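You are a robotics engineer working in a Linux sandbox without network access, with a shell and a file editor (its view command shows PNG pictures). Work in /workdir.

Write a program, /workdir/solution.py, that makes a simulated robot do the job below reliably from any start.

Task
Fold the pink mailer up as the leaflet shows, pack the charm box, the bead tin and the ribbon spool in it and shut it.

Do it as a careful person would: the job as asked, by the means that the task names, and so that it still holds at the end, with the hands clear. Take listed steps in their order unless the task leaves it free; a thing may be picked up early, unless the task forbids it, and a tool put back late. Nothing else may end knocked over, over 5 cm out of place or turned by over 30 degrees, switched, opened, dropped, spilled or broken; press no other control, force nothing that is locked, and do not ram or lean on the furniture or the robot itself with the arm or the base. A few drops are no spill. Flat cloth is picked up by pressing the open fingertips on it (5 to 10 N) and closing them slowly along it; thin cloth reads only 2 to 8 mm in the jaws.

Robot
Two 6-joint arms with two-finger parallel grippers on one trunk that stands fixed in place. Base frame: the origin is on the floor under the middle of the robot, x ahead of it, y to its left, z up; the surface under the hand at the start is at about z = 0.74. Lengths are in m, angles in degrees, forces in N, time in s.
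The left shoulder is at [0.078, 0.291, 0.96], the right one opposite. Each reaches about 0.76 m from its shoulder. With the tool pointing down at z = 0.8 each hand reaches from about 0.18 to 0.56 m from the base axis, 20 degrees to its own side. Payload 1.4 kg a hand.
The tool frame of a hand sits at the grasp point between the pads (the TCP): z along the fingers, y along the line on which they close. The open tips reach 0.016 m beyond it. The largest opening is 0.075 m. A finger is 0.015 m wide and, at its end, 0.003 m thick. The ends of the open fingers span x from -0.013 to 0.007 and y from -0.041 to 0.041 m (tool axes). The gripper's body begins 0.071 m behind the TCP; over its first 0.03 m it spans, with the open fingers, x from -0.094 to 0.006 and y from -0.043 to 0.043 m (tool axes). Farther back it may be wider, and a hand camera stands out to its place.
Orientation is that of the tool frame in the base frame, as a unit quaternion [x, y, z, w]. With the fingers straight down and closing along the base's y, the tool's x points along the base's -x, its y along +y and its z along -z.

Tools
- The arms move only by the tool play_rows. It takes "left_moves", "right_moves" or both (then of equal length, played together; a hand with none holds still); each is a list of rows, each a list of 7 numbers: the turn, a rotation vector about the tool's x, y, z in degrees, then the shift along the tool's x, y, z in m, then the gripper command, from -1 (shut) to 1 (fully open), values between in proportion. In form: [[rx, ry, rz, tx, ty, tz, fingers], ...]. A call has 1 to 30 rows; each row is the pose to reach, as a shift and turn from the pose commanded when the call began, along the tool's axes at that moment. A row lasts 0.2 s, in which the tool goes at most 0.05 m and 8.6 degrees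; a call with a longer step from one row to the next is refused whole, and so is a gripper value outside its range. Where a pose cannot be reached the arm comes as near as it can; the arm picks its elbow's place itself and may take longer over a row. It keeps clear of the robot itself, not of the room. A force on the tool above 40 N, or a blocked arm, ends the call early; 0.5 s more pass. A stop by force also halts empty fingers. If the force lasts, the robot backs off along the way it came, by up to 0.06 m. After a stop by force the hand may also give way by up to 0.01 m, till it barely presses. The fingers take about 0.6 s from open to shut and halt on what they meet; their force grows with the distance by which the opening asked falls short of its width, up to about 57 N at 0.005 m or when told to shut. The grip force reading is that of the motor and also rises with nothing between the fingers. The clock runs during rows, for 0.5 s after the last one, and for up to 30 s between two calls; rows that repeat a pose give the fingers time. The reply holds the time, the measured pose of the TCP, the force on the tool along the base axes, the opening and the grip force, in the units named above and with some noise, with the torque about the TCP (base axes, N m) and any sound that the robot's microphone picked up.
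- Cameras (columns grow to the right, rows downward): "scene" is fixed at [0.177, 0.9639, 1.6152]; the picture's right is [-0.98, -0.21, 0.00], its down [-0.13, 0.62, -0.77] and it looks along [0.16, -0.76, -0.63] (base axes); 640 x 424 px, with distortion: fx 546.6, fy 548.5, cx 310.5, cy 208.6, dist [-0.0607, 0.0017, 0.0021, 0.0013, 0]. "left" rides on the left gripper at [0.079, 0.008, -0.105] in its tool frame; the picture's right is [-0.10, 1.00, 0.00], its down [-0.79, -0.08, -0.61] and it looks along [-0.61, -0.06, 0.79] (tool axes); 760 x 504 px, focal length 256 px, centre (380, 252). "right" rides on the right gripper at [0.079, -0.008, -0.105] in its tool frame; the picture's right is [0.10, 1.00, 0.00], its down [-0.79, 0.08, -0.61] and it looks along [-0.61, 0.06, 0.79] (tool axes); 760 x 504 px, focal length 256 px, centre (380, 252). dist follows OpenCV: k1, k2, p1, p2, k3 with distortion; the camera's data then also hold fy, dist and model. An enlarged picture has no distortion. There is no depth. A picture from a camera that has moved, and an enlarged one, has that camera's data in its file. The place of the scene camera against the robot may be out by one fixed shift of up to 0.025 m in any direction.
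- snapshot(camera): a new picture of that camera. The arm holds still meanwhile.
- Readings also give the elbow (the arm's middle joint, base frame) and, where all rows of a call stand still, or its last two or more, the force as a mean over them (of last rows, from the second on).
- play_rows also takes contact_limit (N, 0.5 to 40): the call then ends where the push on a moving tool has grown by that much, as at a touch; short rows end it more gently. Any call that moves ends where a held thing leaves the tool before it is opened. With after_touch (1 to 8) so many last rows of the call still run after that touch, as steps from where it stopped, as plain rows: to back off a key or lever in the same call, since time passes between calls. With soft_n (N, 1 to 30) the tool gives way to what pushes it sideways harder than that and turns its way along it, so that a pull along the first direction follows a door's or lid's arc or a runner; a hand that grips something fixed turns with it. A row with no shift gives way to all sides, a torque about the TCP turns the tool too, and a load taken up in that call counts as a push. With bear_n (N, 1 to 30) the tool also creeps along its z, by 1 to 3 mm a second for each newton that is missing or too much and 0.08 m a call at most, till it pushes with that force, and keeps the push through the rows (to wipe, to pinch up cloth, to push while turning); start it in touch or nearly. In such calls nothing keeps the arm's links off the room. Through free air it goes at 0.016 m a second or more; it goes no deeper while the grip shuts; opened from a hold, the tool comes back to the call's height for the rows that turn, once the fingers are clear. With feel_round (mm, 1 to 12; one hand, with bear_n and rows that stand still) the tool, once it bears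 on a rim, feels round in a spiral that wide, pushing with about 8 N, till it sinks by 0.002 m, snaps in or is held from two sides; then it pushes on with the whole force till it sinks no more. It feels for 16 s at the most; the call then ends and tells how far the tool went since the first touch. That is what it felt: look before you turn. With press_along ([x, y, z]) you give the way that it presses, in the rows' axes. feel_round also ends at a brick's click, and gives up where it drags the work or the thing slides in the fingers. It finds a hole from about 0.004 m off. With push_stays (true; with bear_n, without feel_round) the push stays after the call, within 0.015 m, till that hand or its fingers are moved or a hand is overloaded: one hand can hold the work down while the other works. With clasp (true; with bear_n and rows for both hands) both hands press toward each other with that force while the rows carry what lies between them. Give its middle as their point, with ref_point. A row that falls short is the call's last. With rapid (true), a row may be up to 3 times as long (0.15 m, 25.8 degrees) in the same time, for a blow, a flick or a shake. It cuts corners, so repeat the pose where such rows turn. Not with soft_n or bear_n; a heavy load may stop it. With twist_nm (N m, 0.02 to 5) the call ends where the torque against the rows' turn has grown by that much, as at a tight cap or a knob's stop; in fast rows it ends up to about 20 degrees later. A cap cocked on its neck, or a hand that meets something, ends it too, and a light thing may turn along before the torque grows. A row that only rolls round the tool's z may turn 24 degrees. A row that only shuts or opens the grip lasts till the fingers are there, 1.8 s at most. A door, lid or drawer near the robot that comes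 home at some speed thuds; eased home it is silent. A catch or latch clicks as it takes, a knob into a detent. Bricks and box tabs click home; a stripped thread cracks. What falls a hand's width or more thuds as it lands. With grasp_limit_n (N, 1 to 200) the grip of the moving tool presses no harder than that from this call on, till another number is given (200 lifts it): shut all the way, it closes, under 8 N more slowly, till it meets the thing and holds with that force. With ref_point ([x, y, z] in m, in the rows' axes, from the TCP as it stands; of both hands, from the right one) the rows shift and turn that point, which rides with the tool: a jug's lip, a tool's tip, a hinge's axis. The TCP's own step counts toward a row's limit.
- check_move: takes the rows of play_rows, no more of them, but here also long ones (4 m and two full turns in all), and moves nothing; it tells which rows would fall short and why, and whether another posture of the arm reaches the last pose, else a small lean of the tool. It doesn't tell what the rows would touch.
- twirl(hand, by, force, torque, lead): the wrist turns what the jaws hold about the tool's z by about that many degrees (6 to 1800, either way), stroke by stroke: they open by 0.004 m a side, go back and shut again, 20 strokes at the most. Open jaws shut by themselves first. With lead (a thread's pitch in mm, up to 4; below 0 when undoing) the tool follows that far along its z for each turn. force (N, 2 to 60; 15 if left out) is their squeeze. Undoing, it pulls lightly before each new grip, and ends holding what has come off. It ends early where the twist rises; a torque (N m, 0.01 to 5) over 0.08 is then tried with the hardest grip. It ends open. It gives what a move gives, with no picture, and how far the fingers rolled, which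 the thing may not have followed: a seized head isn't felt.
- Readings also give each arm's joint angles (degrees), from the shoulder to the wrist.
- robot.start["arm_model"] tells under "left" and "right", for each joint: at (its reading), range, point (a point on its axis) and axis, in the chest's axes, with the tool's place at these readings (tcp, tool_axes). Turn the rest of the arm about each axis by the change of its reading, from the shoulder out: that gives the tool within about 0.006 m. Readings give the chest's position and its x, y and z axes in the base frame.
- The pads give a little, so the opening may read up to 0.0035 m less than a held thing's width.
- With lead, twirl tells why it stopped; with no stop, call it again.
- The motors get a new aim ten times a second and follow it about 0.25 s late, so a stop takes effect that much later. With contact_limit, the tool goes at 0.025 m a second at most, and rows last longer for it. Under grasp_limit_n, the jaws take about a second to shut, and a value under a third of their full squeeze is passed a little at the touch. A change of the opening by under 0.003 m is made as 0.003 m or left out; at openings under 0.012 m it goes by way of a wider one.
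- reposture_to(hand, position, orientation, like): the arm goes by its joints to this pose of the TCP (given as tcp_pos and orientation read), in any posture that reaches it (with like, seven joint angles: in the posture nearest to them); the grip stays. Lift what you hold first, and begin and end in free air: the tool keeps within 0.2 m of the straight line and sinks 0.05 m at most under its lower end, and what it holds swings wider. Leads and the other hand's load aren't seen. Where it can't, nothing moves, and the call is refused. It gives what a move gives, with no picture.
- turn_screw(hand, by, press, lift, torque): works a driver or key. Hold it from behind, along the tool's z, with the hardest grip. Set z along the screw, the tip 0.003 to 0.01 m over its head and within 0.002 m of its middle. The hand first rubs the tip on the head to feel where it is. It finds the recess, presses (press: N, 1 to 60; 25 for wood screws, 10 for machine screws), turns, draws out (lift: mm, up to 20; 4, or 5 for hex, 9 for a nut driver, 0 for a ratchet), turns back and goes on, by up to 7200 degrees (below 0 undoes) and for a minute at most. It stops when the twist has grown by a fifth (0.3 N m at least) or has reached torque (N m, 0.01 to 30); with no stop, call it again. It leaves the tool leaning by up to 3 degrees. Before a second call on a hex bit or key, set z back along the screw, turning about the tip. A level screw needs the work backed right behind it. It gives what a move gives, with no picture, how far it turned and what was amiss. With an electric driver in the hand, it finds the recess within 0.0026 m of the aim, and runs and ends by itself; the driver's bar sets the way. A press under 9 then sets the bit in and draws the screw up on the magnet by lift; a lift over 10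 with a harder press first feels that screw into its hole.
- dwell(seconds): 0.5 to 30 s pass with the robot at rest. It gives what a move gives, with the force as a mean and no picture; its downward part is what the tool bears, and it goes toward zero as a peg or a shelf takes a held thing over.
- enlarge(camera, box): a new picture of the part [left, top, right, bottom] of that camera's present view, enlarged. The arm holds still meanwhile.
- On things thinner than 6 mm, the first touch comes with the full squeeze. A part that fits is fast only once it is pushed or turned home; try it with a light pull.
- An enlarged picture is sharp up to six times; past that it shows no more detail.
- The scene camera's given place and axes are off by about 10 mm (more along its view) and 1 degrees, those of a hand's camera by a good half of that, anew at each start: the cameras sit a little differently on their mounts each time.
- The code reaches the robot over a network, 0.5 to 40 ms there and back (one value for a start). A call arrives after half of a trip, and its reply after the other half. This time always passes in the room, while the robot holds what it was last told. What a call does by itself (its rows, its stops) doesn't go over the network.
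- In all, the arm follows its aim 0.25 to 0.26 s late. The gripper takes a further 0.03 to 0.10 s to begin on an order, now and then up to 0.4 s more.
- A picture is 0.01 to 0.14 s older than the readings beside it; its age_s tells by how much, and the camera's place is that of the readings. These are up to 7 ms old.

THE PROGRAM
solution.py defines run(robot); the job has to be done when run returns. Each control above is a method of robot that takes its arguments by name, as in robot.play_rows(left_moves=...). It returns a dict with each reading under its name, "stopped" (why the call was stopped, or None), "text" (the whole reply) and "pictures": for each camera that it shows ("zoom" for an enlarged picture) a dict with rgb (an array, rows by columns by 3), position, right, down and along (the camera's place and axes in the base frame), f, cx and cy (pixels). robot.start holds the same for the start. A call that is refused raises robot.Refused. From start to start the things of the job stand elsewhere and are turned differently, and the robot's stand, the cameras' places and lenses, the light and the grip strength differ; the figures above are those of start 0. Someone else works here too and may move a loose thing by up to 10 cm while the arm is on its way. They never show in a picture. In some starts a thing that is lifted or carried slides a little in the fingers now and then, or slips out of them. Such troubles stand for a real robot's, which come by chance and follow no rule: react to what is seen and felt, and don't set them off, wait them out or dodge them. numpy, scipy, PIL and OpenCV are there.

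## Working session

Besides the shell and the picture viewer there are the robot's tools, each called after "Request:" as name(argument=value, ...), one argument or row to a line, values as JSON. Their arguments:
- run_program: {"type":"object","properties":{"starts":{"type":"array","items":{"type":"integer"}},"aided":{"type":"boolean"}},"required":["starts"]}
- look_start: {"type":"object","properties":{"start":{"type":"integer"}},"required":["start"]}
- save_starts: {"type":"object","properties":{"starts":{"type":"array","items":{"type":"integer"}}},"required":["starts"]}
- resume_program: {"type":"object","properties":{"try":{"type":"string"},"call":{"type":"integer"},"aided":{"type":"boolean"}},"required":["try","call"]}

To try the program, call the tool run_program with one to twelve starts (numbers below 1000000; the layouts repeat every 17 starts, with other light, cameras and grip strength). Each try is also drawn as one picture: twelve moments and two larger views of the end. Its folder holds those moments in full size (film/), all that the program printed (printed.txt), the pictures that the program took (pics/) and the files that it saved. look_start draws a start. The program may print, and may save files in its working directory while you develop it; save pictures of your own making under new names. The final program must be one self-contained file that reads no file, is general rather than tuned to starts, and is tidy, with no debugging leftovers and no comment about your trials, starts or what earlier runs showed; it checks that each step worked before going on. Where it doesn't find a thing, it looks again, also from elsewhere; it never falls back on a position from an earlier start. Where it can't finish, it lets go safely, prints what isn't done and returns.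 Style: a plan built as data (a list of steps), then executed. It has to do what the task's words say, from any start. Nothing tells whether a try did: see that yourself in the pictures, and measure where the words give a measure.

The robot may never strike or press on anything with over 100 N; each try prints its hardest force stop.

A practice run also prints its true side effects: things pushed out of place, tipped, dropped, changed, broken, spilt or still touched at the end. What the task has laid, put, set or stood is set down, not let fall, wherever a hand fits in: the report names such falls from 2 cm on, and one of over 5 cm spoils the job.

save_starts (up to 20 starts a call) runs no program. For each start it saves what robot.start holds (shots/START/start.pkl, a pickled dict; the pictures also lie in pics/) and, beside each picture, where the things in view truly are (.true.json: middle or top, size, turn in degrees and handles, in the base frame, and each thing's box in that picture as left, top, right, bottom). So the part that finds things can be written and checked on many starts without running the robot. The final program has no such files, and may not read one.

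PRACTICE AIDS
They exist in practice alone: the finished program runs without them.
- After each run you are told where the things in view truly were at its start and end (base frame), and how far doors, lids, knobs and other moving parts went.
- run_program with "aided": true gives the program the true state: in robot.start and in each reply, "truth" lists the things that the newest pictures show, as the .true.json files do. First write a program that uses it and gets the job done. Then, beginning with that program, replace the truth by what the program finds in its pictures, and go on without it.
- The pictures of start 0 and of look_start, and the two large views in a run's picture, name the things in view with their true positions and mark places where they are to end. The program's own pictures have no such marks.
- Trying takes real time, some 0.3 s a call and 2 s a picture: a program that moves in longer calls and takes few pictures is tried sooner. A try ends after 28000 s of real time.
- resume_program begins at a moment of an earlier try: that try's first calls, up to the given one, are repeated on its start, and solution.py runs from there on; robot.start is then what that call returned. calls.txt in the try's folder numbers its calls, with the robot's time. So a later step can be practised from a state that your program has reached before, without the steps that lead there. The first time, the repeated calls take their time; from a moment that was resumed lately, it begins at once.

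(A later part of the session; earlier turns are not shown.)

```bash
cd /workdir && cat src/c_box.py src/c_vision.py src/d_blank.py src/f_items.py
```

```text
# ---------------------------------------------------------------- the mailer
# Its axes: origin on the table under the middle of its floor, x from the front wall to the lid, y to the left.

CARD = 0.003


def mirrored(half):
    return half + [(x, -y) for x, y in half[::-1]]


def make_panels():
    """For each panel: its parent, its crease, and its corners in the flat blank, counter-clockwise."""
    table = [("floor", None, (0, 0), (1, 0), mirrored([(59, 93.3), (-59, 93.3)])),
             ("front wall", "floor", (-59, 0), (-1, 0), mirrored([(-59, 90), (-120.8, 90)])),
             ("back wall", "floor", (59, 0), (1, 0), mirrored([(121.5, 90), (59, 90)])),
             ("lid", "back wall", (122.2, 0), (1, 0), mirrored([(234, 82.3), (122.2, 82.3)])),
             ("tuck flap", "lid", (234, 0), (1, 0), mirrored([(291, 56.8), (286, 69), (272.2, 76.7), (234, 76.7)]))]
    ear = [(61.4, 90), (118.7, 90), (116.8, 118.5), (103, 143.4), (65.4, 143.4)]
    for side, s in SIGN.items():
        for name, parent, crease, corners in (
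                ("front ear", "front wall", (-90, 90), [(-x, y) for x, y in ear[::-1]]),
                ("back ear", "back wall", (90, 90), ear),
                ("outer wall", "floor", (0, 93.3), [(-59.8, 93.3), (59.8, 93.3), (59.8, 156.3), (-59.8, 156.3)]),
                ("wall top", side + " outer wall", (0, 156.3), [(-56, 156.3), (56, 156.3), (56, 163.3), (-56, 163.3)]),
                ("inner wall", side + " wall top", (0, 163.3), [(-55.6, 163.3), (55.6, 163.3), (52.8, 222.3), (-52.8, 222.3)]),
                ("lid wing", "lid", (175, 82.3), [(122.5, 82.3), (227.6, 82.3), (209.4, 134.7), (171.4, 134.7), (153.2, 123.5),
                                                  (137.6, 110.4), (127.2, 96.8)])):
            table.append((f"{side} {name}", parent, (crease[0], s * crease[1]), (0, s), [(x, s * y) for x, y in corners[::s]]))
    return {name: Panel(parent, crease, out, corners) for name, parent, crease, out, corners in table}


class Panel:
    """Its own axes: origin in the middle of its crease, x away from the crease, z out of its inner face."""

    def __init__(self, parent, crease, out, corners):
        self.parent = parent
        self.flat = pose(frame(Z, (*out, 0)), (*np.divide(crease, 1000), CARD / 2))
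        self.corners = app(inv(self.flat), np.c_[np.divide(corners, 1000), np.full(len(corners), CARD / 2)])


PANELS = make_panels()


def fold(angles):
    """The pose of each panel in the mailer's axes, with the creases at these angles (0 where none is given).
    The angle "tipped" is that by which the whole has tipped over the crease of its back wall."""
    poses, moved = {}, {None: about(PANELS["back wall"].flat[:3, 3], Y, angles.get("tipped", 0.0))}
    for name, panel in PANELS.items():
        poses[name] = moved[panel.parent] @ panel.flat @ pose(rot(Y, -angles.get(name, 0.0)))
        moved[name] = poses[name] @ inv(panel.flat)
    return poses


# ---------------------------------------------------------------- pictures

class Picture:
    def __init__(self, data):
        self.rgb = np.asarray(data["rgb"])
        self.pose = pose(frame(data["along"], data["right"]), data["position"])
        self.focal = np.array([data["f"], data.get("fy", data["f"])])
        self.centre = np.array([data["cx"], data["cy"]])
        self.distortion = data.get("dist")
        smooth = cv2.GaussianBlur(self.rgb.astype(np.float32), (0, 0), 0.7)
        self.light = smooth.mean(2)
        self.colour = smooth / self.white(smooth)
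        red, green, blue = np.moveaxis(self.colour, 2, 0)
        self.pinkness = red + blue - 2 * green

    def white(self, smooth):
        """The colour of the table top, which is the commonest pale thing."""
        pixels = smooth[::4, ::4].reshape(-1, 3) + 1
        pale = pixels[(np.abs(np.log(pixels[:, 0] / pixels[:, 1]) - 0.05) < 0.15) & (pixels[:, 1] > 90)]
        if len(pale) < 200:
            return np.array([200.0, 190.0, 172.0], np.float32)
        return np.median(pale[pale[:, 1] >= np.median(pale[:, 1])], axis=0)

    def pink(self):
        red, green, blue = np.moveaxis(np.log(self.colour + 0.02), 2, 0)
        return (red - green > 0.17) & (red - green < 0.8) & (blue - green > 0.02) & (red > -1.2)

    def pale(self):
        red, green, blue = np.moveaxis(np.log(self.colour + 0.02), 2, 0)
        return (np.abs(red - green) < 0.12) & (np.abs(blue - green) < 0.2) & (green > -0.6)

    def project(self, points, camera=None):
        """Pixels of points; those behind the camera come out far off the picture."""
        local = app(inv(self.pose if camera is None else camera), points)
        x, y = np.moveaxis(local[..., :2] / np.maximum(local[..., 2:], 1e-4), -1, 0)
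        if self.distortion is not None:
            k1, k2, p1, p2, k3 = self.distortion
            r = np.minimum(x * x + y * y, 1.0)
            scale = 1 + r * (k1 + r * (k2 + r * k3))
            x, y = x * scale + 2 * p1 * x * y + p2 * (r + 2 * x * x), y * scale + 2 * p2 * x * y + p1 * (r + 2 * y * y)
        return self.centre + self.focal * np.stack([x, y], -1)

    def from_above(self, image, T, xs, ys):
        """The image spread over the grid xs, ys of the plane z = 0 of the pose T; zero outside the view."""
        grid = np.stack([*np.meshgrid(xs, ys), np.zeros((len(ys), len(xs)))], -1)
        pixels = np.clip(self.project(app(T, grid)), -50, 5000).astype(np.float32)
        return cv2.remap(image.astype(np.float32), pixels, None, cv2.INTER_LINEAR)


def find_fingertips(pictures):
    """Directions to both fingertips in the camera's axes, from enlarged pictures with different backgrounds."""
    light = np.max([p.light / np.percentile(p.light, 70) for p in pictures], axis=0)
    dark = light < (np.percentile(light, 5) + np.percentile(light, 50)) / 2
    count, labels, stats, _ = cv2.connectedComponentsWithStats(dark.astype(np.uint8))
    fingers = sorted(range(1, count), key=lambda i: -stats[i, cv2.CC_STAT_AREA])[:2]
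    if len(fingers) < 2 or min(stats[fingers, cv2.CC_STAT_AREA]) < 1500:
        raise Trouble("a hand's camera does not show its fingertips")
    focal, centre, tips = pictures[0].focal, pictures[0].centre, []
    for finger in fingers:
        rows, columns = np.nonzero(labels == finger)
        tip = np.array([columns[rows < rows.min() + 0.006 * focal[0]].mean(), rows.min()])
        tips.append((tip - centre) / focal)
    return np.array(sorted(tips, key=lambda tip: tip[0]))


def edge_marks(corners, spacing=0.004):
    """Points along the sides of a closed outline, and the direction of the side at each."""
    points, directions = [], []
    for a, b in zip(corners, np.roll(corners, -1, axis=0)):
        length = np.linalg.norm(b - a)
        if length >= 0.005:
            count = max(1, int((length - 0.003) / spacing))
            along = 0.0015 + (np.arange(count) + 0.5) / count * (length - 0.003)
            points += [a + (b - a) * t / length for t in along]
            directions += [(b - a) / length] * count
    return np.array(points), np.array(directions)


def find_edges(picture, camera, points, directions, outward, reach):
    """Search across each edge point for the end of the pink: which were found, where, and the edge's normal."""
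    pixels = picture.project(points, camera)
    tangent = picture.project(points + 1e-4 * directions, camera) - pixels
    normal = tangent[:, ::-1] * (-1, 1) / (np.linalg.norm(tangent, axis=1, keepdims=True) + 1e-12)
    normal *= np.sign(((picture.project(points + 1e-4 * outward, camera) - pixels) * normal).sum(1, keepdims=True))
    offsets = np.arange(-reach - 3, reach + 3.1, 0.5)
    where = np.moveaxis(pixels[:, None] + normal[:, None] * offsets[:, None], -1, 0)[::-1]
    pinkness = map_coordinates(picture.pinkness, where, order=1, cval=np.nan)
    green = map_coordinates(picture.colour[..., 1], where, order=1)
    drop = np.nan_to_num(pinkness[:, :-6] - pinkness[:, 6:], nan=-1.0)
    index, best = np.arange(len(points)), drop[:, 3:-3].argmax(1) + 3
    before, peak, after = (drop[index, best + k] for k in (-1, 0, 1))
    fine = np.clip(0.5 * (before - after) / np.minimum(before - 2 * peak + after, -1e-6), -1, 1)
    found = (peak > 0.1) & (green[index, np.minimum(best + 14, len(offsets) - 1)] > 0.45)
    return found, pixels + normal * (offsets[best + 3] + 0.5 * fine)[:, None], normal


# ---------------------------------------------------------------- the flat blank

HALF_OUTLINE = np.array([
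    (-110, 0), (-111.5, 5.4), (-115.3, 9.3), (-120.8, 10.8), (-120.8, 90), (-118.7, 90), (-116.8, 118.5), (-103, 143.4),
    (-65.4, 143.4), (-61.4, 139), (-59.8, 139), (-59.8, 156.3), (-55.9, 156.3), (-52.8, 222.3), (52.8, 222.3),
    (55.9, 156.3), (59.8, 156.3), (59.8, 139), (61.4, 139), (65.4, 143.4), (103, 143.4), (116.8, 118.5), (118.7, 90),
    (120.8, 90), (122.5, 82), (127.2, 96.8), (137.6, 110.4), (153.2, 123.5), (171.4, 134.7), (209.4, 134.7),
    (227.6, 82.3), (234.8, 82.3), (234.8, 76.8), (272.2, 76.6), (280.8, 73.3), (288.3, 65.6), (291, 56.8), (291, 0)]) / 1000
OUTLINE = np.vstack([HALF_OUTLINE, (HALF_OUTLINE * (1, -1))[-2:0:-1]])


def match_outline(pictures, vote, outline, yaws):
    """The pose on the table at which the outline best encloses the votes for it, and how well it does (up to 1)."""
    cell = 0.005
    xs, ys = np.arange(-0.2, 1.1, cell), np.arange(-0.9, 0.8, cell)
    votes = np.clip(sum(p.from_above(vote(p), on_table(0, 0, 0), xs, ys) for p in pictures), -1, 1)
    half, best = int(np.linalg.norm(outline, axis=1).max() / cell) + 8, (-1, None)
    for yaw in yaws:
        shape = np.zeros((2 * half + 1, 2 * half + 1), np.float32)
        cv2.fillPoly(shape, [np.round(outline @ rot(Z, yaw)[:2, :2].T / cell + half).astype(np.int32)], 1)
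        pattern = 2 * shape - cv2.dilate(shape, np.ones((13, 13)))
        _, score, _, (i, j) = cv2.minMaxLoc(cv2.matchTemplate(votes, pattern, cv2.TM_CCORR) / np.abs(pattern).sum())
        if score > best[0]:
            best = score, on_table(xs[i + half], ys[j + half], yaw)
    return best[1], best[0]


def find_blank(pictures):
    return match_outline(pictures, lambda p: p.pink() * 1.0 - p.pale(), OUTLINE, range(-180, 180, 3))


def fit_flat(picture, mailer):
    """The camera's pose in the axes of the flat blank, from its outline; None if that is not seen well."""
    points, directions = edge_marks(np.c_[OUTLINE, np.full(len(OUTLINE), CARD)])
    outward, camera = np.cross(Z, directions), inv(mailer) @ picture.pose
    for reach in (45, 45, 35, 25, 18, 12, 6, 4, 3):
        found, edges, normals = find_edges(picture, camera, points, directions, outward, reach)

        def misses(v):
            across = ((picture.project(points[found], camera @ nudge(v)) - edges[found]) * normals[found]).sum(1)
            return np.r_[across, v * (0.5, 0.5, 0.5, 0.03, 0.03, 0.03)]

        fit = least_squares(misses, np.zeros(6), loss="cauchy", f_scale=reach / 5, x_scale=(1, 1, 1, 4, 4, 4), max_nfev=25)
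        camera = camera @ nudge(fit.x)
    return camera if (np.abs(fit.fun[:-6]) < 0.7).sum() > 140 else None


# ---------------------------------------------------------------- calibration

TIP_BOX = [260, 150, 500, 290]
TIP_OPENING = 0.06
TIP_MARKS = np.array([(0.004, side * (TIP_OPENING / 2 + 0.0015), 0.016) for side in (-1, 1)])


def viewing_poses(arm, mailer, count):
    """Varied poses low over the blank from which the hand's camera sees it, in an order that is short to travel."""
    draw, poses = np.random.default_rng(0).uniform, []
    for _ in range(4000):
        T = downward(app(mailer, draw((-0.12, -0.2, 0.07), (0.15, 0.2, 0.15))), *draw((-90, -15, -40), (90, 35, 40)))
        camera, sight = app(T, (0.079, 0, -0.105)), T[:3, :3] @ (-0.4, 0, 0.9)
        seen = camera + sight * (TABLE - camera[2]) / sight[2]
        clear = min(camera[0], app(T, (-0.044, 0, -0.2))[0]) > 0.21
        if clear and np.linalg.norm(seen - app(mailer, (0.04, 0, 0))) < 0.13 and arm.room(T) > 10:
            poses.append(T)
        if len(poses) == count:
            break
    ordered = [arm.aim]
    while poses:
        ordered.append(poses.pop(np.argmin([np.dot(apart(ordered[-1], T), (1, 0.004)) for T in poses])))
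    return ordered[1:]


def calibrate(rig, side, mailer, count=14):
    """Fit the arm and its camera to views of the flat blank. Returns the blank's pose, as fitted along with them."""
    arm, views, close_ups = rig.arms[side], [], []
    for i, T in enumerate(viewing_poses(arm, mailer, count)):
        rig.go(side, T, opening=TIP_OPENING, linger=2)
        camera = fit_flat(rig.look(side), mailer)
        if camera is not None:
            views.append((arm.q, arm.trailing, arm.weight(arm.q), camera))
        if i % 4 == 1:
            close_ups.append(rig.look(side, TIP_BOX))
    if len(views) < count / 2:
        raise Trouble(f"the {side} camera does not see the blank well")
    tips = find_fingertips(close_ups)
    marks = TIP_MARKS + np.outer((-0.5, 0.5), Y) * (rig.width(side) - TIP_OPENING)

    def blank(v):
        return mailer @ nudge((0, 0, v[-3], v[-2], v[-1], 0))

    def misses(v):
        arm.calibrate(v[:-3] * SPREAD)
        rows = []
        for q, trailing, weight, camera in views:
            error = inv(arm.true_pose(q, trailing, weight)) @ blank(v) @ camera @ inv(arm.mount)
            rows += [error[:3, 3] / 0.0007, np.degrees(rotvec(error[:3, :3])) / 0.12]
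        local = app(inv(arm.mount), marks)
        rows.append((local[:, :2] / local[:, 2:] - tips).ravel() / 0.001)
        return np.concatenate(rows + [v[:-3], v[-3:] * ((0.1, 0.01, 0.01) if side == "right" else (10, 5, 5))])

    fit = least_squares(misses, np.r_[arm.values / SPREAD, 0, 0, 0], method="lm", max_nfev=300)
    fit = least_squares(misses, fit.x, loss="soft_l1", f_scale=1.5, max_nfev=8)
    arm.calibrate(fit.x[:-3] * SPREAD)
    return blank(fit.x)


# ---------------------------------------------------------------- the tray and what is to be packed

TRAY_HALF, TRAY_FLOOR, ITEM_HEIGHT = np.array([0.145, 0.06]), 0.004, 0.017
Item = namedtuple("Item", "length width round")   # it is gripped across its width
ITEMS = {"charm box": Item(0.044, 0.056, False), "bead tin": Item(0.048, 0.048, True), "ribbon spool": Item(0.05, 0.05, True)}


def rectangle(half_x, half_y):
    return np.array([(-half_x, -half_y), (half_x, -half_y), (half_x, half_y), (-half_x, half_y)])


def find_tray(pictures):
    def vote(picture):
        return (picture.colour[..., 1] < 0.45) * 1.0 - picture.pale()

    return match_outline(pictures, vote, rectangle(*TRAY_HALF), range(-90, 90, 3))
```

```bash
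cd /workdir && cat src/g_bench.py src/h_fold.py
```

```text
# ---------------------------------------------------------------- what the hands can do to the mailer

PARKED = {"left": downward((0.28, 0.33, 0.97)), "right": downward((0.28, -0.45, 0.97))}

# Where on the table the arms do each step best: x, y, heading, and what of the mailer lies flat meanwhile.
CROSS, BOX = rectangle(0.06, 0.222), rectangle(0.065, 0.095)
STATIONS = {"pry": (0.375, -0.195, -26, OUTLINE),
            "fold": (0.375, -0.12, -65, OUTLINE[OUTLINE[:, 0] > -0.06]),
            "right ears": (0.375, -0.195, -9, CROSS),
            "left ears": (0.36, -0.195, -3, CROSS),
            "right side": (0.362, -0.195, 4, CROSS),
            "left side": (0.368, -0.185, -2, BOX),
            "pack": (0.33, -0.035, -12, np.array(mirrored([(0.11, 0.14), (0.06, 0.14), (-0.065, 0.1)]))),
            "wings": (0.33, -0.08, 13, BOX),
            "shut": (0.468, -0.095, -11, BOX)}


def grip(x, y, lean, flip):
    """The tool's pose in a panel's axes, with its tips at x, y. Without lean (toward y) they point at the crease."""
    z = np.array([-cos(lean), sin(lean), 0])
    R = np.column_stack([np.cross(flip * Z, z), flip * Z, z])
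    return pose(R, np.array([x, y, 0]) - R @ TIP)


class Bench(Rig):
    """The robot at the mailer, whose pose is self.M. Points, directions and forces are given in the mailer's axes."""

    def __init__(self, robot):
        super().__init__(robot)
        self.M, self.angles = None, {}
        self.holder = None                        # the hand that holds the mailer down, and its force
        self.busy = dict.fromkeys(SIDES, False)   # the hands that are at the mailer
        self.tray, self.edge = None, None         # the tray's pose, and an x at which there is table for certain
        self.tries, self.attempt = Counter(), 0

    def demand(self, condition, otherwise):
        if not condition:
            raise Trouble(otherwise)

    def perform(self, step):
        self.attempt = self.tries[step.what]
        try:
            step.action(self)
        except (Trouble, self.robot.Refused) as trouble:
            print(f"Trouble in the step '{step.what}': {trouble}")
            self.stand_off()
        if self.M is not None:
            self.see(step.outcome)

    def angle(self, name):
        return self.angles.get(name, 0.0)

    def vec(self, v):
        return np.asarray(v, float) @ self.M[:3, :3].T

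    def panel(self, name, changes=None):
        """A panel's pose in the mailer's axes, with some creases at other angles than they have now."""
        return fold({**self.angles, **(changes or {})})[name]

    def place(self, name, changes=None, M=None):
        return (self.M if M is None else M) @ self.panel(name, changes)

    def hand(self, point, z, x, at=TIP):
        """The tool's pose that has its point `at` on `point`, its z along z and its x about along x."""
        R = frame(z, x)
        return self.M @ pose(R, np.asarray(point, float) - R @ at)

    def off(self, T, by):
        return shifted(T, self.vec(by))

    # looking

    def viewpoint(self, side, target, offsets):
        """A pose from which the camera faces the target: from the first offset (back, outward, up) that is in easy reach."""
        arm, best = self.arms[side], (-np.inf, None)
        for ahead, aside, up in offsets:
            sight = np.array([ahead, -SIGN[side] * aside, -up])
            for swivel in (0, 30, 60):
                R = frame(sight, rot(Z, SIGN[side] * swivel) @ (sight * (-1, -1, 0))) @ rot(Y, 14)
                T = pose(R, target - sight - R @ arm.mount[:3, 3])
                room = min(arm.room(T), 500 * (T[0, 3] - 0.2))
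                if room > 12:
                    return T
                best = max(best, (room, T), key=lambda pair: pair[0])
        return best[1]

    def lookout(self, side):
        return self.viewpoint(side, app(self.M, (0.04, 0, 0.04)), product((0.13, 0.2, 0.07), (0.26, 0.33), (0.31, 0.26)))

    def see(self, outcome=None):
        """Bring the free hands to their lookouts and find the mailer's pose and its creases' angles anew.
        The outcome holds the angles that creases have been meant to take since the last look."""
        free = [side for side in SIDES if not self.busy[side]]
        self.move({side: self.arms[side].swing([self.lookout(side)]) for side in free}, step=0.04, linger=1)
        around = np.vstack([self.outline(), self.outline(outcome)])
        self.estimate([self.look_at(side, around) for side in free], outcome or {})

    def glance(self, side):
        """Make sure, from where the hand is, that the mailer has not been moved in the meantime."""
        if not any(self.busy.values()) and not in_place(self.look(side), self.M, self.angles):
            raise Trouble("the mailer has been moved")

    def outline(self, changes=None):
        return np.vstack([app(self.M @ T, PANELS[name].corners) for name, T in fold({**self.angles, **(changes or {})}).items()])

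    def look_at(self, side, points, margin=0.04):
        """A picture enlarged to the surroundings of these points."""
        arm = self.arms[side]
        local = app(inv(arm.pose @ arm.mount), points)
        depth = np.maximum(local[:, 2:], 0.05)
        pixels, pad = arm.centre + arm.focal * local[:, :2] / depth, arm.focal * margin / depth
        low, high = (pixels - pad).min(0), (pixels + pad).max(0)
        half = arm.centre * min(1, ((high - low) / 2 / arm.centre).max())
        middle = np.clip((low + high) / 2, half, 2 * arm.centre - half)
        return self.look(side, np.r_[middle - half, middle + half].astype(int).tolist())

    def estimate(self, pictures, outcome):
        self.M, self.angles = track(pictures, self.M, self.angles, outcome)

    # moving

    def clear(self, M, outline):
        """The pose M, as much farther to the right as it takes for the outline to stay clear of the tray."""
        points = edge_marks(np.c_[outline, 0 * outline[:, 0]])[0]
        while np.linalg.norm(np.maximum(np.abs(app(inv(self.tray) @ M, points)[:, :2]) - TRAY_HALF, 0), axis=1).min() < 0.012:
            M = shifted(M, -0.005 * Y)
        return M

    def station(self, name):
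        x, y, yaw, outline = STATIONS[name]
        return self.clear(on_table(max(x, self.edge + (0.1 if name == "pry" else 0.055)), y, yaw), outline)

    def is_at(self, name, distance=0.02, angle=6):
        return max(np.divide(apart(self.M, self.station(name)), (distance, angle))) < 1

    def route(self, name):
        goal = self.station(name)
        count = int(max(np.divide(apart(self.M, goal), (0.04, 12)))) + 1
        return [self.clear(between(self.M, goal, (k + 1) / count), STATIONS[name][3]) for k in range(count)]

    def carry(self, station):
        """Slide the mailer to a station with the hands that are at it."""
        if self.is_at(station, 0.006, 2):
            return
        way, held = self.route(station), {side: inv(self.M) @ self.arms[side].aim for side in SIDES if self.busy[side]}
        self.move({side: [M @ G for M in [self.M, *way]] for side, G in held.items()}, dict.fromkeys(held, -1 * Z), step=0.025, linger=1)
        self.M = way[-1]
        if self.holder:
            self.press(self.holder[0], self.arms[self.holder[0]].aim, self.holder[1])

    def approach(self, side, goals, opening):
        """Bring a hand up to the mailer. The other one, unless it is at work there, makes room."""
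        goals = {side: np.reshape(goals, (-1, 4, 4))}
        if not self.busy[OTHER[side]]:
            goals[OTHER[side]] = [PARKED[OTHER[side]]]
        self.arms[side].opening = opening
        self.move({side: self.arms[side].swing(poses) for side, poses in goals.items()}, linger=1)
        self.glance(side)
        self.busy[side] = True

    def leave(self, side, path, **options):
        self.go(side, path, **options)
        self.busy[side] = False
        if self.holder and self.holder[0] == side:
            self.holder = None

    def press(self, side, T, force):
        """Hold the mailer down with the hand at this pose."""
        self.go(side, T, -force * Z, step=0.015, linger=1)
        self.holder = side, force

    def work(self, side, path, pushes=0.0, opening=None, **options):
        """Move one hand, pushing as told; a hand that holds the mailer down leans against that push."""
        if opening is not None:
            self.arms[side].opening = opening
        path = np.reshape(path, (-1, 4, 4))
        paths, pushes = {side: path}, {side: self.vec(np.broadcast_to(pushes, (len(path), 3)))}
        if self.holder and self.holder[0] != side:
            other, force = self.holder
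            paths[other], pushes[other] = self.arms[other].aim, -force * Z - 0.5 * pushes[side][-1] * (1, 1, 0)
        self.move(paths, pushes, **options)

    def insist(self, side, stages, least, most):
        """Go to each stage's pose, pushing in its direction with the force that the hand felt last, within limits."""
        for T, direction in stages:
            force = np.clip(self.arms[side].felt() @ self.vec(direction), least, most)
            self.work(side, T, force * direction, step=0.015)

    def pinch(self, side, name, G, run_up=0.05, opening=0.04):
        T = self.place(name) @ G
        early = shifted(back(T, run_up + 0.02), 0.03 * Z)
        self.approach(side, [early] * int(self.arms[side].room(early) > 3) + [back(T, run_up)], opening)
        self.go(side, T, step=0.02, linger=1)
        self.demand(0.0012 < self.fingers(side, 0) < 0.005, f"the {side} hand has missed the {name}")

    def let_go(self, side, run_up=0.07, opening=0.04):
        arm = self.arms[side]
        self.go(side, arm.aim)
        self.fingers(side, opening)
        self.leave(side, back(arm.aim, run_up))

    def stand_off(self):
        """Take the hands off whatever they are at, out along their fingers and up."""
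        for side in sorted(SIDES, key=lambda side: bool(self.holder) and self.holder[0] == side):
            arm = self.arms[side]
            if not self.busy[side]:
                continue
            self.go(side, arm.pose)
            if self.width(side) > 0.001:
                self.fingers(side, min(self.width(side) + 0.02, 0.075))
            for distance, rise in ((0.06, 0.05), (0.06, 0.0), (0.03, 0.03), (0.0, 0.0)):
                try:
                    out = back(arm.aim, distance)
                    self.leave(side, [out, shifted(out, rise * Z)])
                    break
                except Trouble:
                    continue


# ---------------------------------------------------------------- folding the blank into a box

# The tool's z and x with a front ear at 55, 105 and 170 degrees.
FRONT_EAR_HANDS = {
    "left": [(0.2, -0.7, -0.67, 0, 0.7, -0.7), (0.1, -0.74, -0.67, 0.1, 0.66, -0.7), (-0.14, -0.72, -0.68, 0.25, 0.66, -0.7)],
    "right": [(0.1, 0.56, -0.82, 0, 0.8, 0.6), (0, 0.56, -0.83, -0.2, 0.8, 0.58), (-0.15, 0.56, -0.82, -0.2, 0.8, 0.58)]}
# Rolling a side wall over: angles of its top and inner wall, the finger's place on the inner wall, tilt, push in and down.
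ROLLING = [(12, 8, 0.015, 35, 5, 2), (36, 12, 0.014, 35, 5, 5.5), (62, 15, 0.013, 32, 4.5, 8.5), (85, 20, 0.013, 28, 3, 11),
           (72, 10, 0.018, 25, 2, 2)]
# Then down round the double wall: height of the tips, opening, tilt, push in and down.
SINKING = [(0.066, 0.046, 8, 2, 2), (0.044, 0.046, 0, 2, 5), (0.03, 0.038, 0, 1, 5), (0.016, 0.038, 0, 0, 3), (0.016, 0.034, 0, 0, 0)]
DOUBLE_WALL = 0.009


class Folding(Bench):

    def slide(self):
        """Press two fingertips on the flat blank and slide it. They slip a third of the way, so they go farther."""
        goal = self.station("pry")
        share = 1 / max(1, *np.divide(apart(self.M, goal), (0.09, 30)))
        goal = self.clear(between(self.M, goal, share), OUTLINE)
        way = [between(self.M, goal, t) for t in np.linspace(0, 1.45, 9)]

        def on(side, spot):
            poses = []
            for M in way:
                point = app(M, (spot[0], SIGN[side] * spot[1], CARD))
                out = (point - self.arms[side].points[0]) * (1, 1, 0)
                R = frame(unit(out) * np.interp(np.linalg.norm(out), (0.42, 0.66), (0, 0.9)) - Z, -out)
                poses.append(pose(R, point - R @ TIP))
            return poses

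        def fit(side, poses):
            return all(T[0, 3] > max(0.25, self.edge + 0.01) and self.arms[side].room(T) > 6 for T in poses[::4])

        spots = [(0, 0.205), (0.03, 0.17), (0.04, 0.12), (0.1, 0.11), (0.19, 0.11), (0.25, 0.05), (-0.09, 0.11), (-0.03, 0.06)]
        choices = [[poses for poses in (on(side, spot) for spot in spots) if fit(side, poses)] for side in SIDES]
        self.demand(all(choices), "the blank is out of reach")
        paths = dict(zip(SIDES, max(product(*choices), key=lambda pair: pair[0][4][1, 3] - pair[1][4][1, 3])))
        self.move({side: self.arms[side].swing([shifted(path[0], 0.08 * Z)]) for side, path in paths.items()}, opening=0)
        self.glance("right")
        self.busy = dict.fromkeys(SIDES, True)
        self.move({side: shifted(path[0], 0.01 * Z) for side, path in paths.items()})
        self.move({side: path[0] for side, path in paths.items()}, dict.fromkeys(SIDES, -5 * Z), linger=1)
        self.move(paths, {side: 2 * unit(path[-1][:3, 3] - path[0][:3, 3]) - 5 * Z for side, path in paths.items()},
                  step=0.015, linger=2)
        self.move({side: [path[-1], shifted(path[-1], 0.08 * Z)] for side, path in paths.items()})
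        self.M, self.busy = goal, dict.fromkeys(SIDES, False)

    def pin_back_wall(self, z, x):
        T = self.hand((0.105, -0.015, CARD), z, x)
        self.approach("right", shifted(T, 0.07 * Z), 0)
        self.go("right", shifted(T, 0.008 * Z))
        self.go("right", T, -3 * Z, step=0.01)
        self.press("right", T, 22)

    def unpin(self):
        T = self.arms["right"].aim
        self.leave("right", [T, shifted(T, 0.08 * Z)])

    def pry(self):
        """With the back wall pinned, push on the blank's front edge and lift it by friction, which starts the crease."""
        opening, force = 0.05, 6 + 1.5 * self.attempt

        def at(angle, radius, tilt=6, rise=0.0):
            point = (0.059 - radius * cos(angle), 0.055, radius * sin(angle) + rise)
            return self.hand(point, (sin(tilt), -0.325, -cos(tilt)), Y, (0, -opening / 2, TIP[2]))

        self.pin_back_wall((0.08, 0.2, -0.98), (-0.5, -0.87, 0))
        self.approach("left", at(0, 0.195, 15, 0.1), opening)
        self.work("left", at(0, 0.187, rise=0.006), linger=1)
        self.work("left", [at(0, 0.186)] * 2, [0 * Z, -2 * Z], step=0.01)
        self.work("left", at(0, 0.18), (3, 0, -2), step=0.01)
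        self.work("left", at(0, 0.18), (force, 0, -4))
        angles = np.linspace(10, 58, 6)
        self.work("left", [at(a, 0.178, 6 + 0.3 * a) for a in angles],
                  [rot(Y, a) @ (force, 0, min(a / 8, 2)) for a in angles], step=0.025)
        self.work("left", [at(29, 0.179, 12), at(29, 0.2, 12)], [rot(Y, 29) @ (0.4 * force, 0, 0), 0 * Z], step=0.015)
        self.leave("left", at(29, 0.2, 12, 0.05))
        self.unpin()

    def tip_up(self):
        """Get a finger under the lifted front and push the floor up past upright, so that it stays tipped."""
        def finger(point, share=0.0):
            return self.hand(point, blend(share, (0, 1), [(0.6, -0.35, -0.72), (0.86, -0.4, -0.31)]), (-0.28, 1, 0))

        angles = np.linspace(16, 102, 10)
        walls = [self.panel("front wall", {"tipped": a}) for a in angles]
        path = [finger(app(P, (0.043, -0.06, np.interp(a, (16, 46), (-0.024, -0.005)))), (a - 16) / 30) for a, P in zip(angles, walls)]
        self.pin_back_wall((-0.25, 0.28, -0.93), (-0.1, -1, 0))
        self.approach("left", finger((-0.135, 0.12, 0.1)), 0)
        self.work("left", [finger((-0.14, 0.125, 0.025)), finger((-0.105, 0.11, 0.016)), finger((-0.098, 0.06, 0.016))], step=0.015)
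        self.work("left", path, [np.interp(a, (16, 46), (0.5, 1.5)) * P[:3, 2] for a, P in zip(angles, walls)], step=0.02)
        self.call("dwell", seconds=2)
        self.work("left", path[:2:-1])
        self.leave("left", [self.off(path[3], (-0.03, 0.04, 0)), self.off(path[3], (-0.05, 0.12, 0.12))])
        self.unpin()

    def fold_front(self):
        """Take the front wall, set the floor down where the hand can turn well, and bend the wall far over."""
        G, tipped, now = grip(0.033, -0.055, -28, -1), self.angle("tipped"), self.angle("front wall")
        self.pinch("right", "front wall", G)
        way = self.route("fold")
        shares = np.linspace(0, 1, len(way) + 1)[1:]
        self.go("right", [self.place("front wall", {"tipped": tipped * (1 - t), "front wall": now + (68 - now) * t}, M) @ G
                          for t, M in zip(shares, way)], np.outer(shares, -3 * Z), step=0.02)
        self.M, self.angles["tipped"] = way[-1], 0

        def at(*angles):
            return [self.place("front wall", {"front wall": a}) @ G for a in angles]

        self.go("right", at(80, 100, 120, 140, 148), np.outer((4, 4, 7, 7, 9), -Z))
        self.call("dwell", seconds=10)
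        self.go("right", at(125, 105, 86), -2 * Z)
        self.let_go("right")

    def hold_front(self, side, G, angle):
        self.pinch(side, "front wall", G)
        self.angles["front wall"] = angle
        self.press(side, self.place("front wall") @ G, 10)

    def fold_back(self):
        """Take the lid and bend the back wall far over by it."""
        G = grip(0.08, -0.065, 33, 1)

        def at(*pairs):
            return [self.place("lid", {"back wall": wall, "lid": lid}) @ G for wall, lid in pairs]

        self.hold_front("left", grip(0.032, -0.06, -15, -1), 80)
        self.see()
        self.pinch("right", "lid", G, 0.07)
        angles = [a for a in (55, 70, 85, 100, 115, 130, 146) if a > self.angle("back wall")]
        self.work("right", at(*((a, min(self.angle("lid"), 100 - a)) for a in angles)),
                  [blend(a, (55, 85, 115, 146), [(-3, 0, -1), (-3, 0, -3), (-3, 0, -8), (-1, 0, -14)]) for a in angles], step=0.02)
        self.call("dwell", seconds=10)
        self.work("right", at((120, -30), (100, -22), (86, -18)))
        self.let_go("right", 0.08)
        self.let_go("left")

    def turn_round(self):
        """Slide the mailer by its front wall to where each hand can work on one side."""
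        G = grip(0.032, 0, 0, -1)
        self.pinch("right", "front wall", G)
        self.carry("right ears")
        self.let_go("right", 0.08)

    def hold_front_from(self, side, angle):
        self.hold_front(side, grip(0.032, -SIGN[side] * 0.06, SIGN[side] * 27, SIGN[side]), angle)

    def ear_is_in(self, name):
        return 80 < self.angle(name) < 118

    def fold_ears(self, side):
        self.hold_front_from(OTHER[side], 83)
        self.carry(side + " ears")
        for end in ("back", "front"):
            if not self.ear_is_in(f"{side} {end} ear"):
                self.see()
                self.fold_ear(side, end)
        self.let_go(OTHER[side])

    def fold_ear(self, side, end):
        """Sweep an ear round with a fingertip until it almost lies on its wall; it springs back to about square."""
        name, s = f"{side} {end} ear", SIGN[side]

        def at(angle):
            if end == "front":
                axes, height = blend(angle, (55, 105, 170), FRONT_EAR_HANDS[side]), np.interp(angle, (30, 90), (0.022, 0.032))
            else:
                turn = np.interp(angle, (20, 70, 160), (0, 10, 50))
                axes, height = (sin(turn), -s * cos(turn), -0.9, -cos(turn), -s * sin(turn), 0), 0.02
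            P = self.panel(name, {name: angle})
            point = app(P, (np.interp(angle, (30, 90), (0.044, 0.041)), 0, -0.007))
            return self.hand(point + P[:3, 1] * (height - point[2]) / P[2, 1], axes[:3], axes[3:])

        angles = (-10, 20, 40, 60, 80, 100, 120, 140, 155, 165 if end == "front" else 170)
        self.approach(side, self.off(at(-33), (0.05 if end == "front" else -0.06, s * 0.07, 0.06)), 0)
        self.work(side, [self.off(at(-33), (0, s * 0.04, 0.005)), at(-33)])
        self.work(side, [at(a) for a in angles], [(1.3 if a < 150 else 2) * self.panel(name, {name: a})[:3, 2] for a in angles],
                  step=0.015)
        self.call("dwell", seconds=5)
        self.leave(side, [at(a) for a in (150, 120, 95, 75)] + [self.off(at(75), (0, s * 0.04, 0.07))])
        self.angles[name] = 98

    def straighten(self):
        """Stand the front wall upright, and push the back wall up from behind a wing of the lid."""
        def at(angle):
            return self.hand(app(self.panel("left lid wing", {"back wall": angle}), (0.036, 0.015, -0.01)), (0.2, -0.88, -0.42), -X)

        self.hold_front_from("right", 92)
        self.see()
        angles = np.linspace(self.angle("back wall"), 100, 4)
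        behind = at(angles[0] - 8)
        self.approach("left", self.off(behind, (-0.08, 0.08, 0.02)), 0)
        self.work("left", [self.off(behind, 0.045 * Y), behind])
        self.work("left", [at(a) for a in angles], [0.7 * self.panel("lid", {"back wall": a})[:3, 2] for a in angles], step=0.015)
        self.call("dwell", seconds=1)
        self.leave("left", [at(80), self.off(at(80), 0.05 * Y), self.off(at(80), (-0.03, 0.08, 0.04))])
        self.carry("right side")
        self.let_go("right")

    def side_hand(self, side, tilt, lean=22):
        """The tool's z for work on a side wall, tilted in across it and leant along it."""
        return np.array([sin(lean), -SIGN[side] * sin(tilt) * cos(lean), -cos(tilt) * cos(lean)])

    def astride(self, side, height, opening, tilt=0):
        """The pose with the jaws across a side wall and the outer finger on its outer face."""
        return self.hand((0, SIGN[side] * (0.0948 - opening / 2), height), self.side_hand(side, tilt), -X)

    def hold_side(self, T, force):
        self.approach("right", back(T, 0.07), 0.035)
        self.go("right", T, step=0.02, linger=1)
        self.demand(0.007 < self.fingers("right", 0.006) < 0.012, "the right hand has missed the side wall")
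        self.press("right", T, force)

    def bring_box(self, station):
        self.hold_side(self.hand((-0.03, -0.0903, 0.04), self.side_hand("right", 0, 10), -X), 2)
        self.carry(station)
        self.let_go("right")

    def side_is_up(self, side):
        return self.angle(side + " outer wall") > 80

    def fold_side(self, side):
        """Raise a side wall, roll it over the ears and click its tabs into the floor. The other hand holds the box."""
        if side == "right":
            G = grip(-0.012, 0, 20, -1)
            self.pinch("left", "left lid wing", G, 0.085)
            self.press("left", self.arms["left"].aim, 8)
            self.angles.update({"back wall": 91, "lid": -18})
            self.press("left", self.place("left lid wing") @ G, 8)
        else:
            self.hold_side(self.astride("right", 0.03, DOUBLE_WALL), 6)
        self.see()
        self.raise_side(side, *((0.028, 4) if side == "right" else (0.003, 9)))
        if side == "left":
            self.carry("left side")
        self.roll_side(side)
        self.latch_side(side)
        self.let_go(OTHER[side], 0.1)

    def raise_side(self, side, lift, roll):
        """The other hand lifts this side of the box off the table, so that a finger gets under the wall."""
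        out, (other, force) = SIGN[side] * Y, self.holder
        held = self.arms[other].aim

        def finger(beyond, height, tilt):
            return self.hand(out * (0.0933 + beyond) + height * Z, self.side_hand(side, tilt, 25), -X)

        self.approach(side, [finger(0.16, 0.1, 45), finger(0.155, 0.03, 50)], 0)
        self.go(other, [held, shifted(self.M @ about(-0.093 * out, X, roll * SIGN[side]) @ inv(self.M) @ held, lift * Z)], step=0.015)
        self.go(side, [finger(0.145, 0.016, 55), finger(0.13, 0.008, 55), finger(0.116, 0.007, 55)], step=0.02)
        self.go(other, held, step=0.015)
        self.press(other, held, force)
        angles = np.array([15, 30, 45, 60, 75, 88])
        radii, tilts = np.interp(angles, (10, 60), (0.116, 0.1)), np.interp(angles, (40, 90), (50, 35))
        self.work(side, [finger(r * cos(a - 5), r * sin(a - 5), tilt) for a, r, tilt in zip(angles, radii, tilts)],
                  [1.2 * (Z * cos(a) - out * sin(a)) for a in angles], step=0.02)

    def roll_side(self, side):
        """The outer finger pushes the inner wall over the top; then both go down round the double wall."""
        out, opening = SIGN[side] * Y, 0.034

        def at(top, inner, place, tilt, outer=90):
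            P = self.panel(side + " inner wall", {side + " outer wall": outer, side + " wall top": top, side + " inner wall": inner})
            return self.hand(app(P, (place, 0, -CARD / 2)), self.side_hand(side, tilt), -X, (0.007, -SIGN[side] * opening / 2, TIP[2]))

        self.work(side, at(3, 3, 0.017, 35, 78), -1.5 * out, opening, linger=1, step=0.015)
        for *where, inward, down in ROLLING:
            self.work(side, at(*where), -inward * out - down * Z, step=0.015)
        for height, opening, tilt, inward, down in SINKING:
            self.work(side, self.astride(side, height, opening, tilt), -inward * out - down * Z, opening, step=0.015)

    def latch_side(self, side):
        clicks = self.clicks
        for opening in (0.028, 0.023, 0.018, 0.013, DOUBLE_WALL):
            self.work(side, self.astride(side, 0.016 + 0.2 * (0.028 - opening), opening), opening=opening, linger=2)
        self.call("dwell", seconds=1)
        for force in (5, 9, 14):
            self.work(side, self.astride(side, 0.014, DOUBLE_WALL), -force * Z, step=0.01, linger=2)
            if self.clicks >= clicks + 2:
                break
        self.go(side, self.arms[side].pose)
        self.fingers(side, 0.04)
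        self.leave(side, self.off(self.arms[side].aim, (0.012, 0, 0.08)))

    def fetch_box(self):
        self.bring_box("pack")
```

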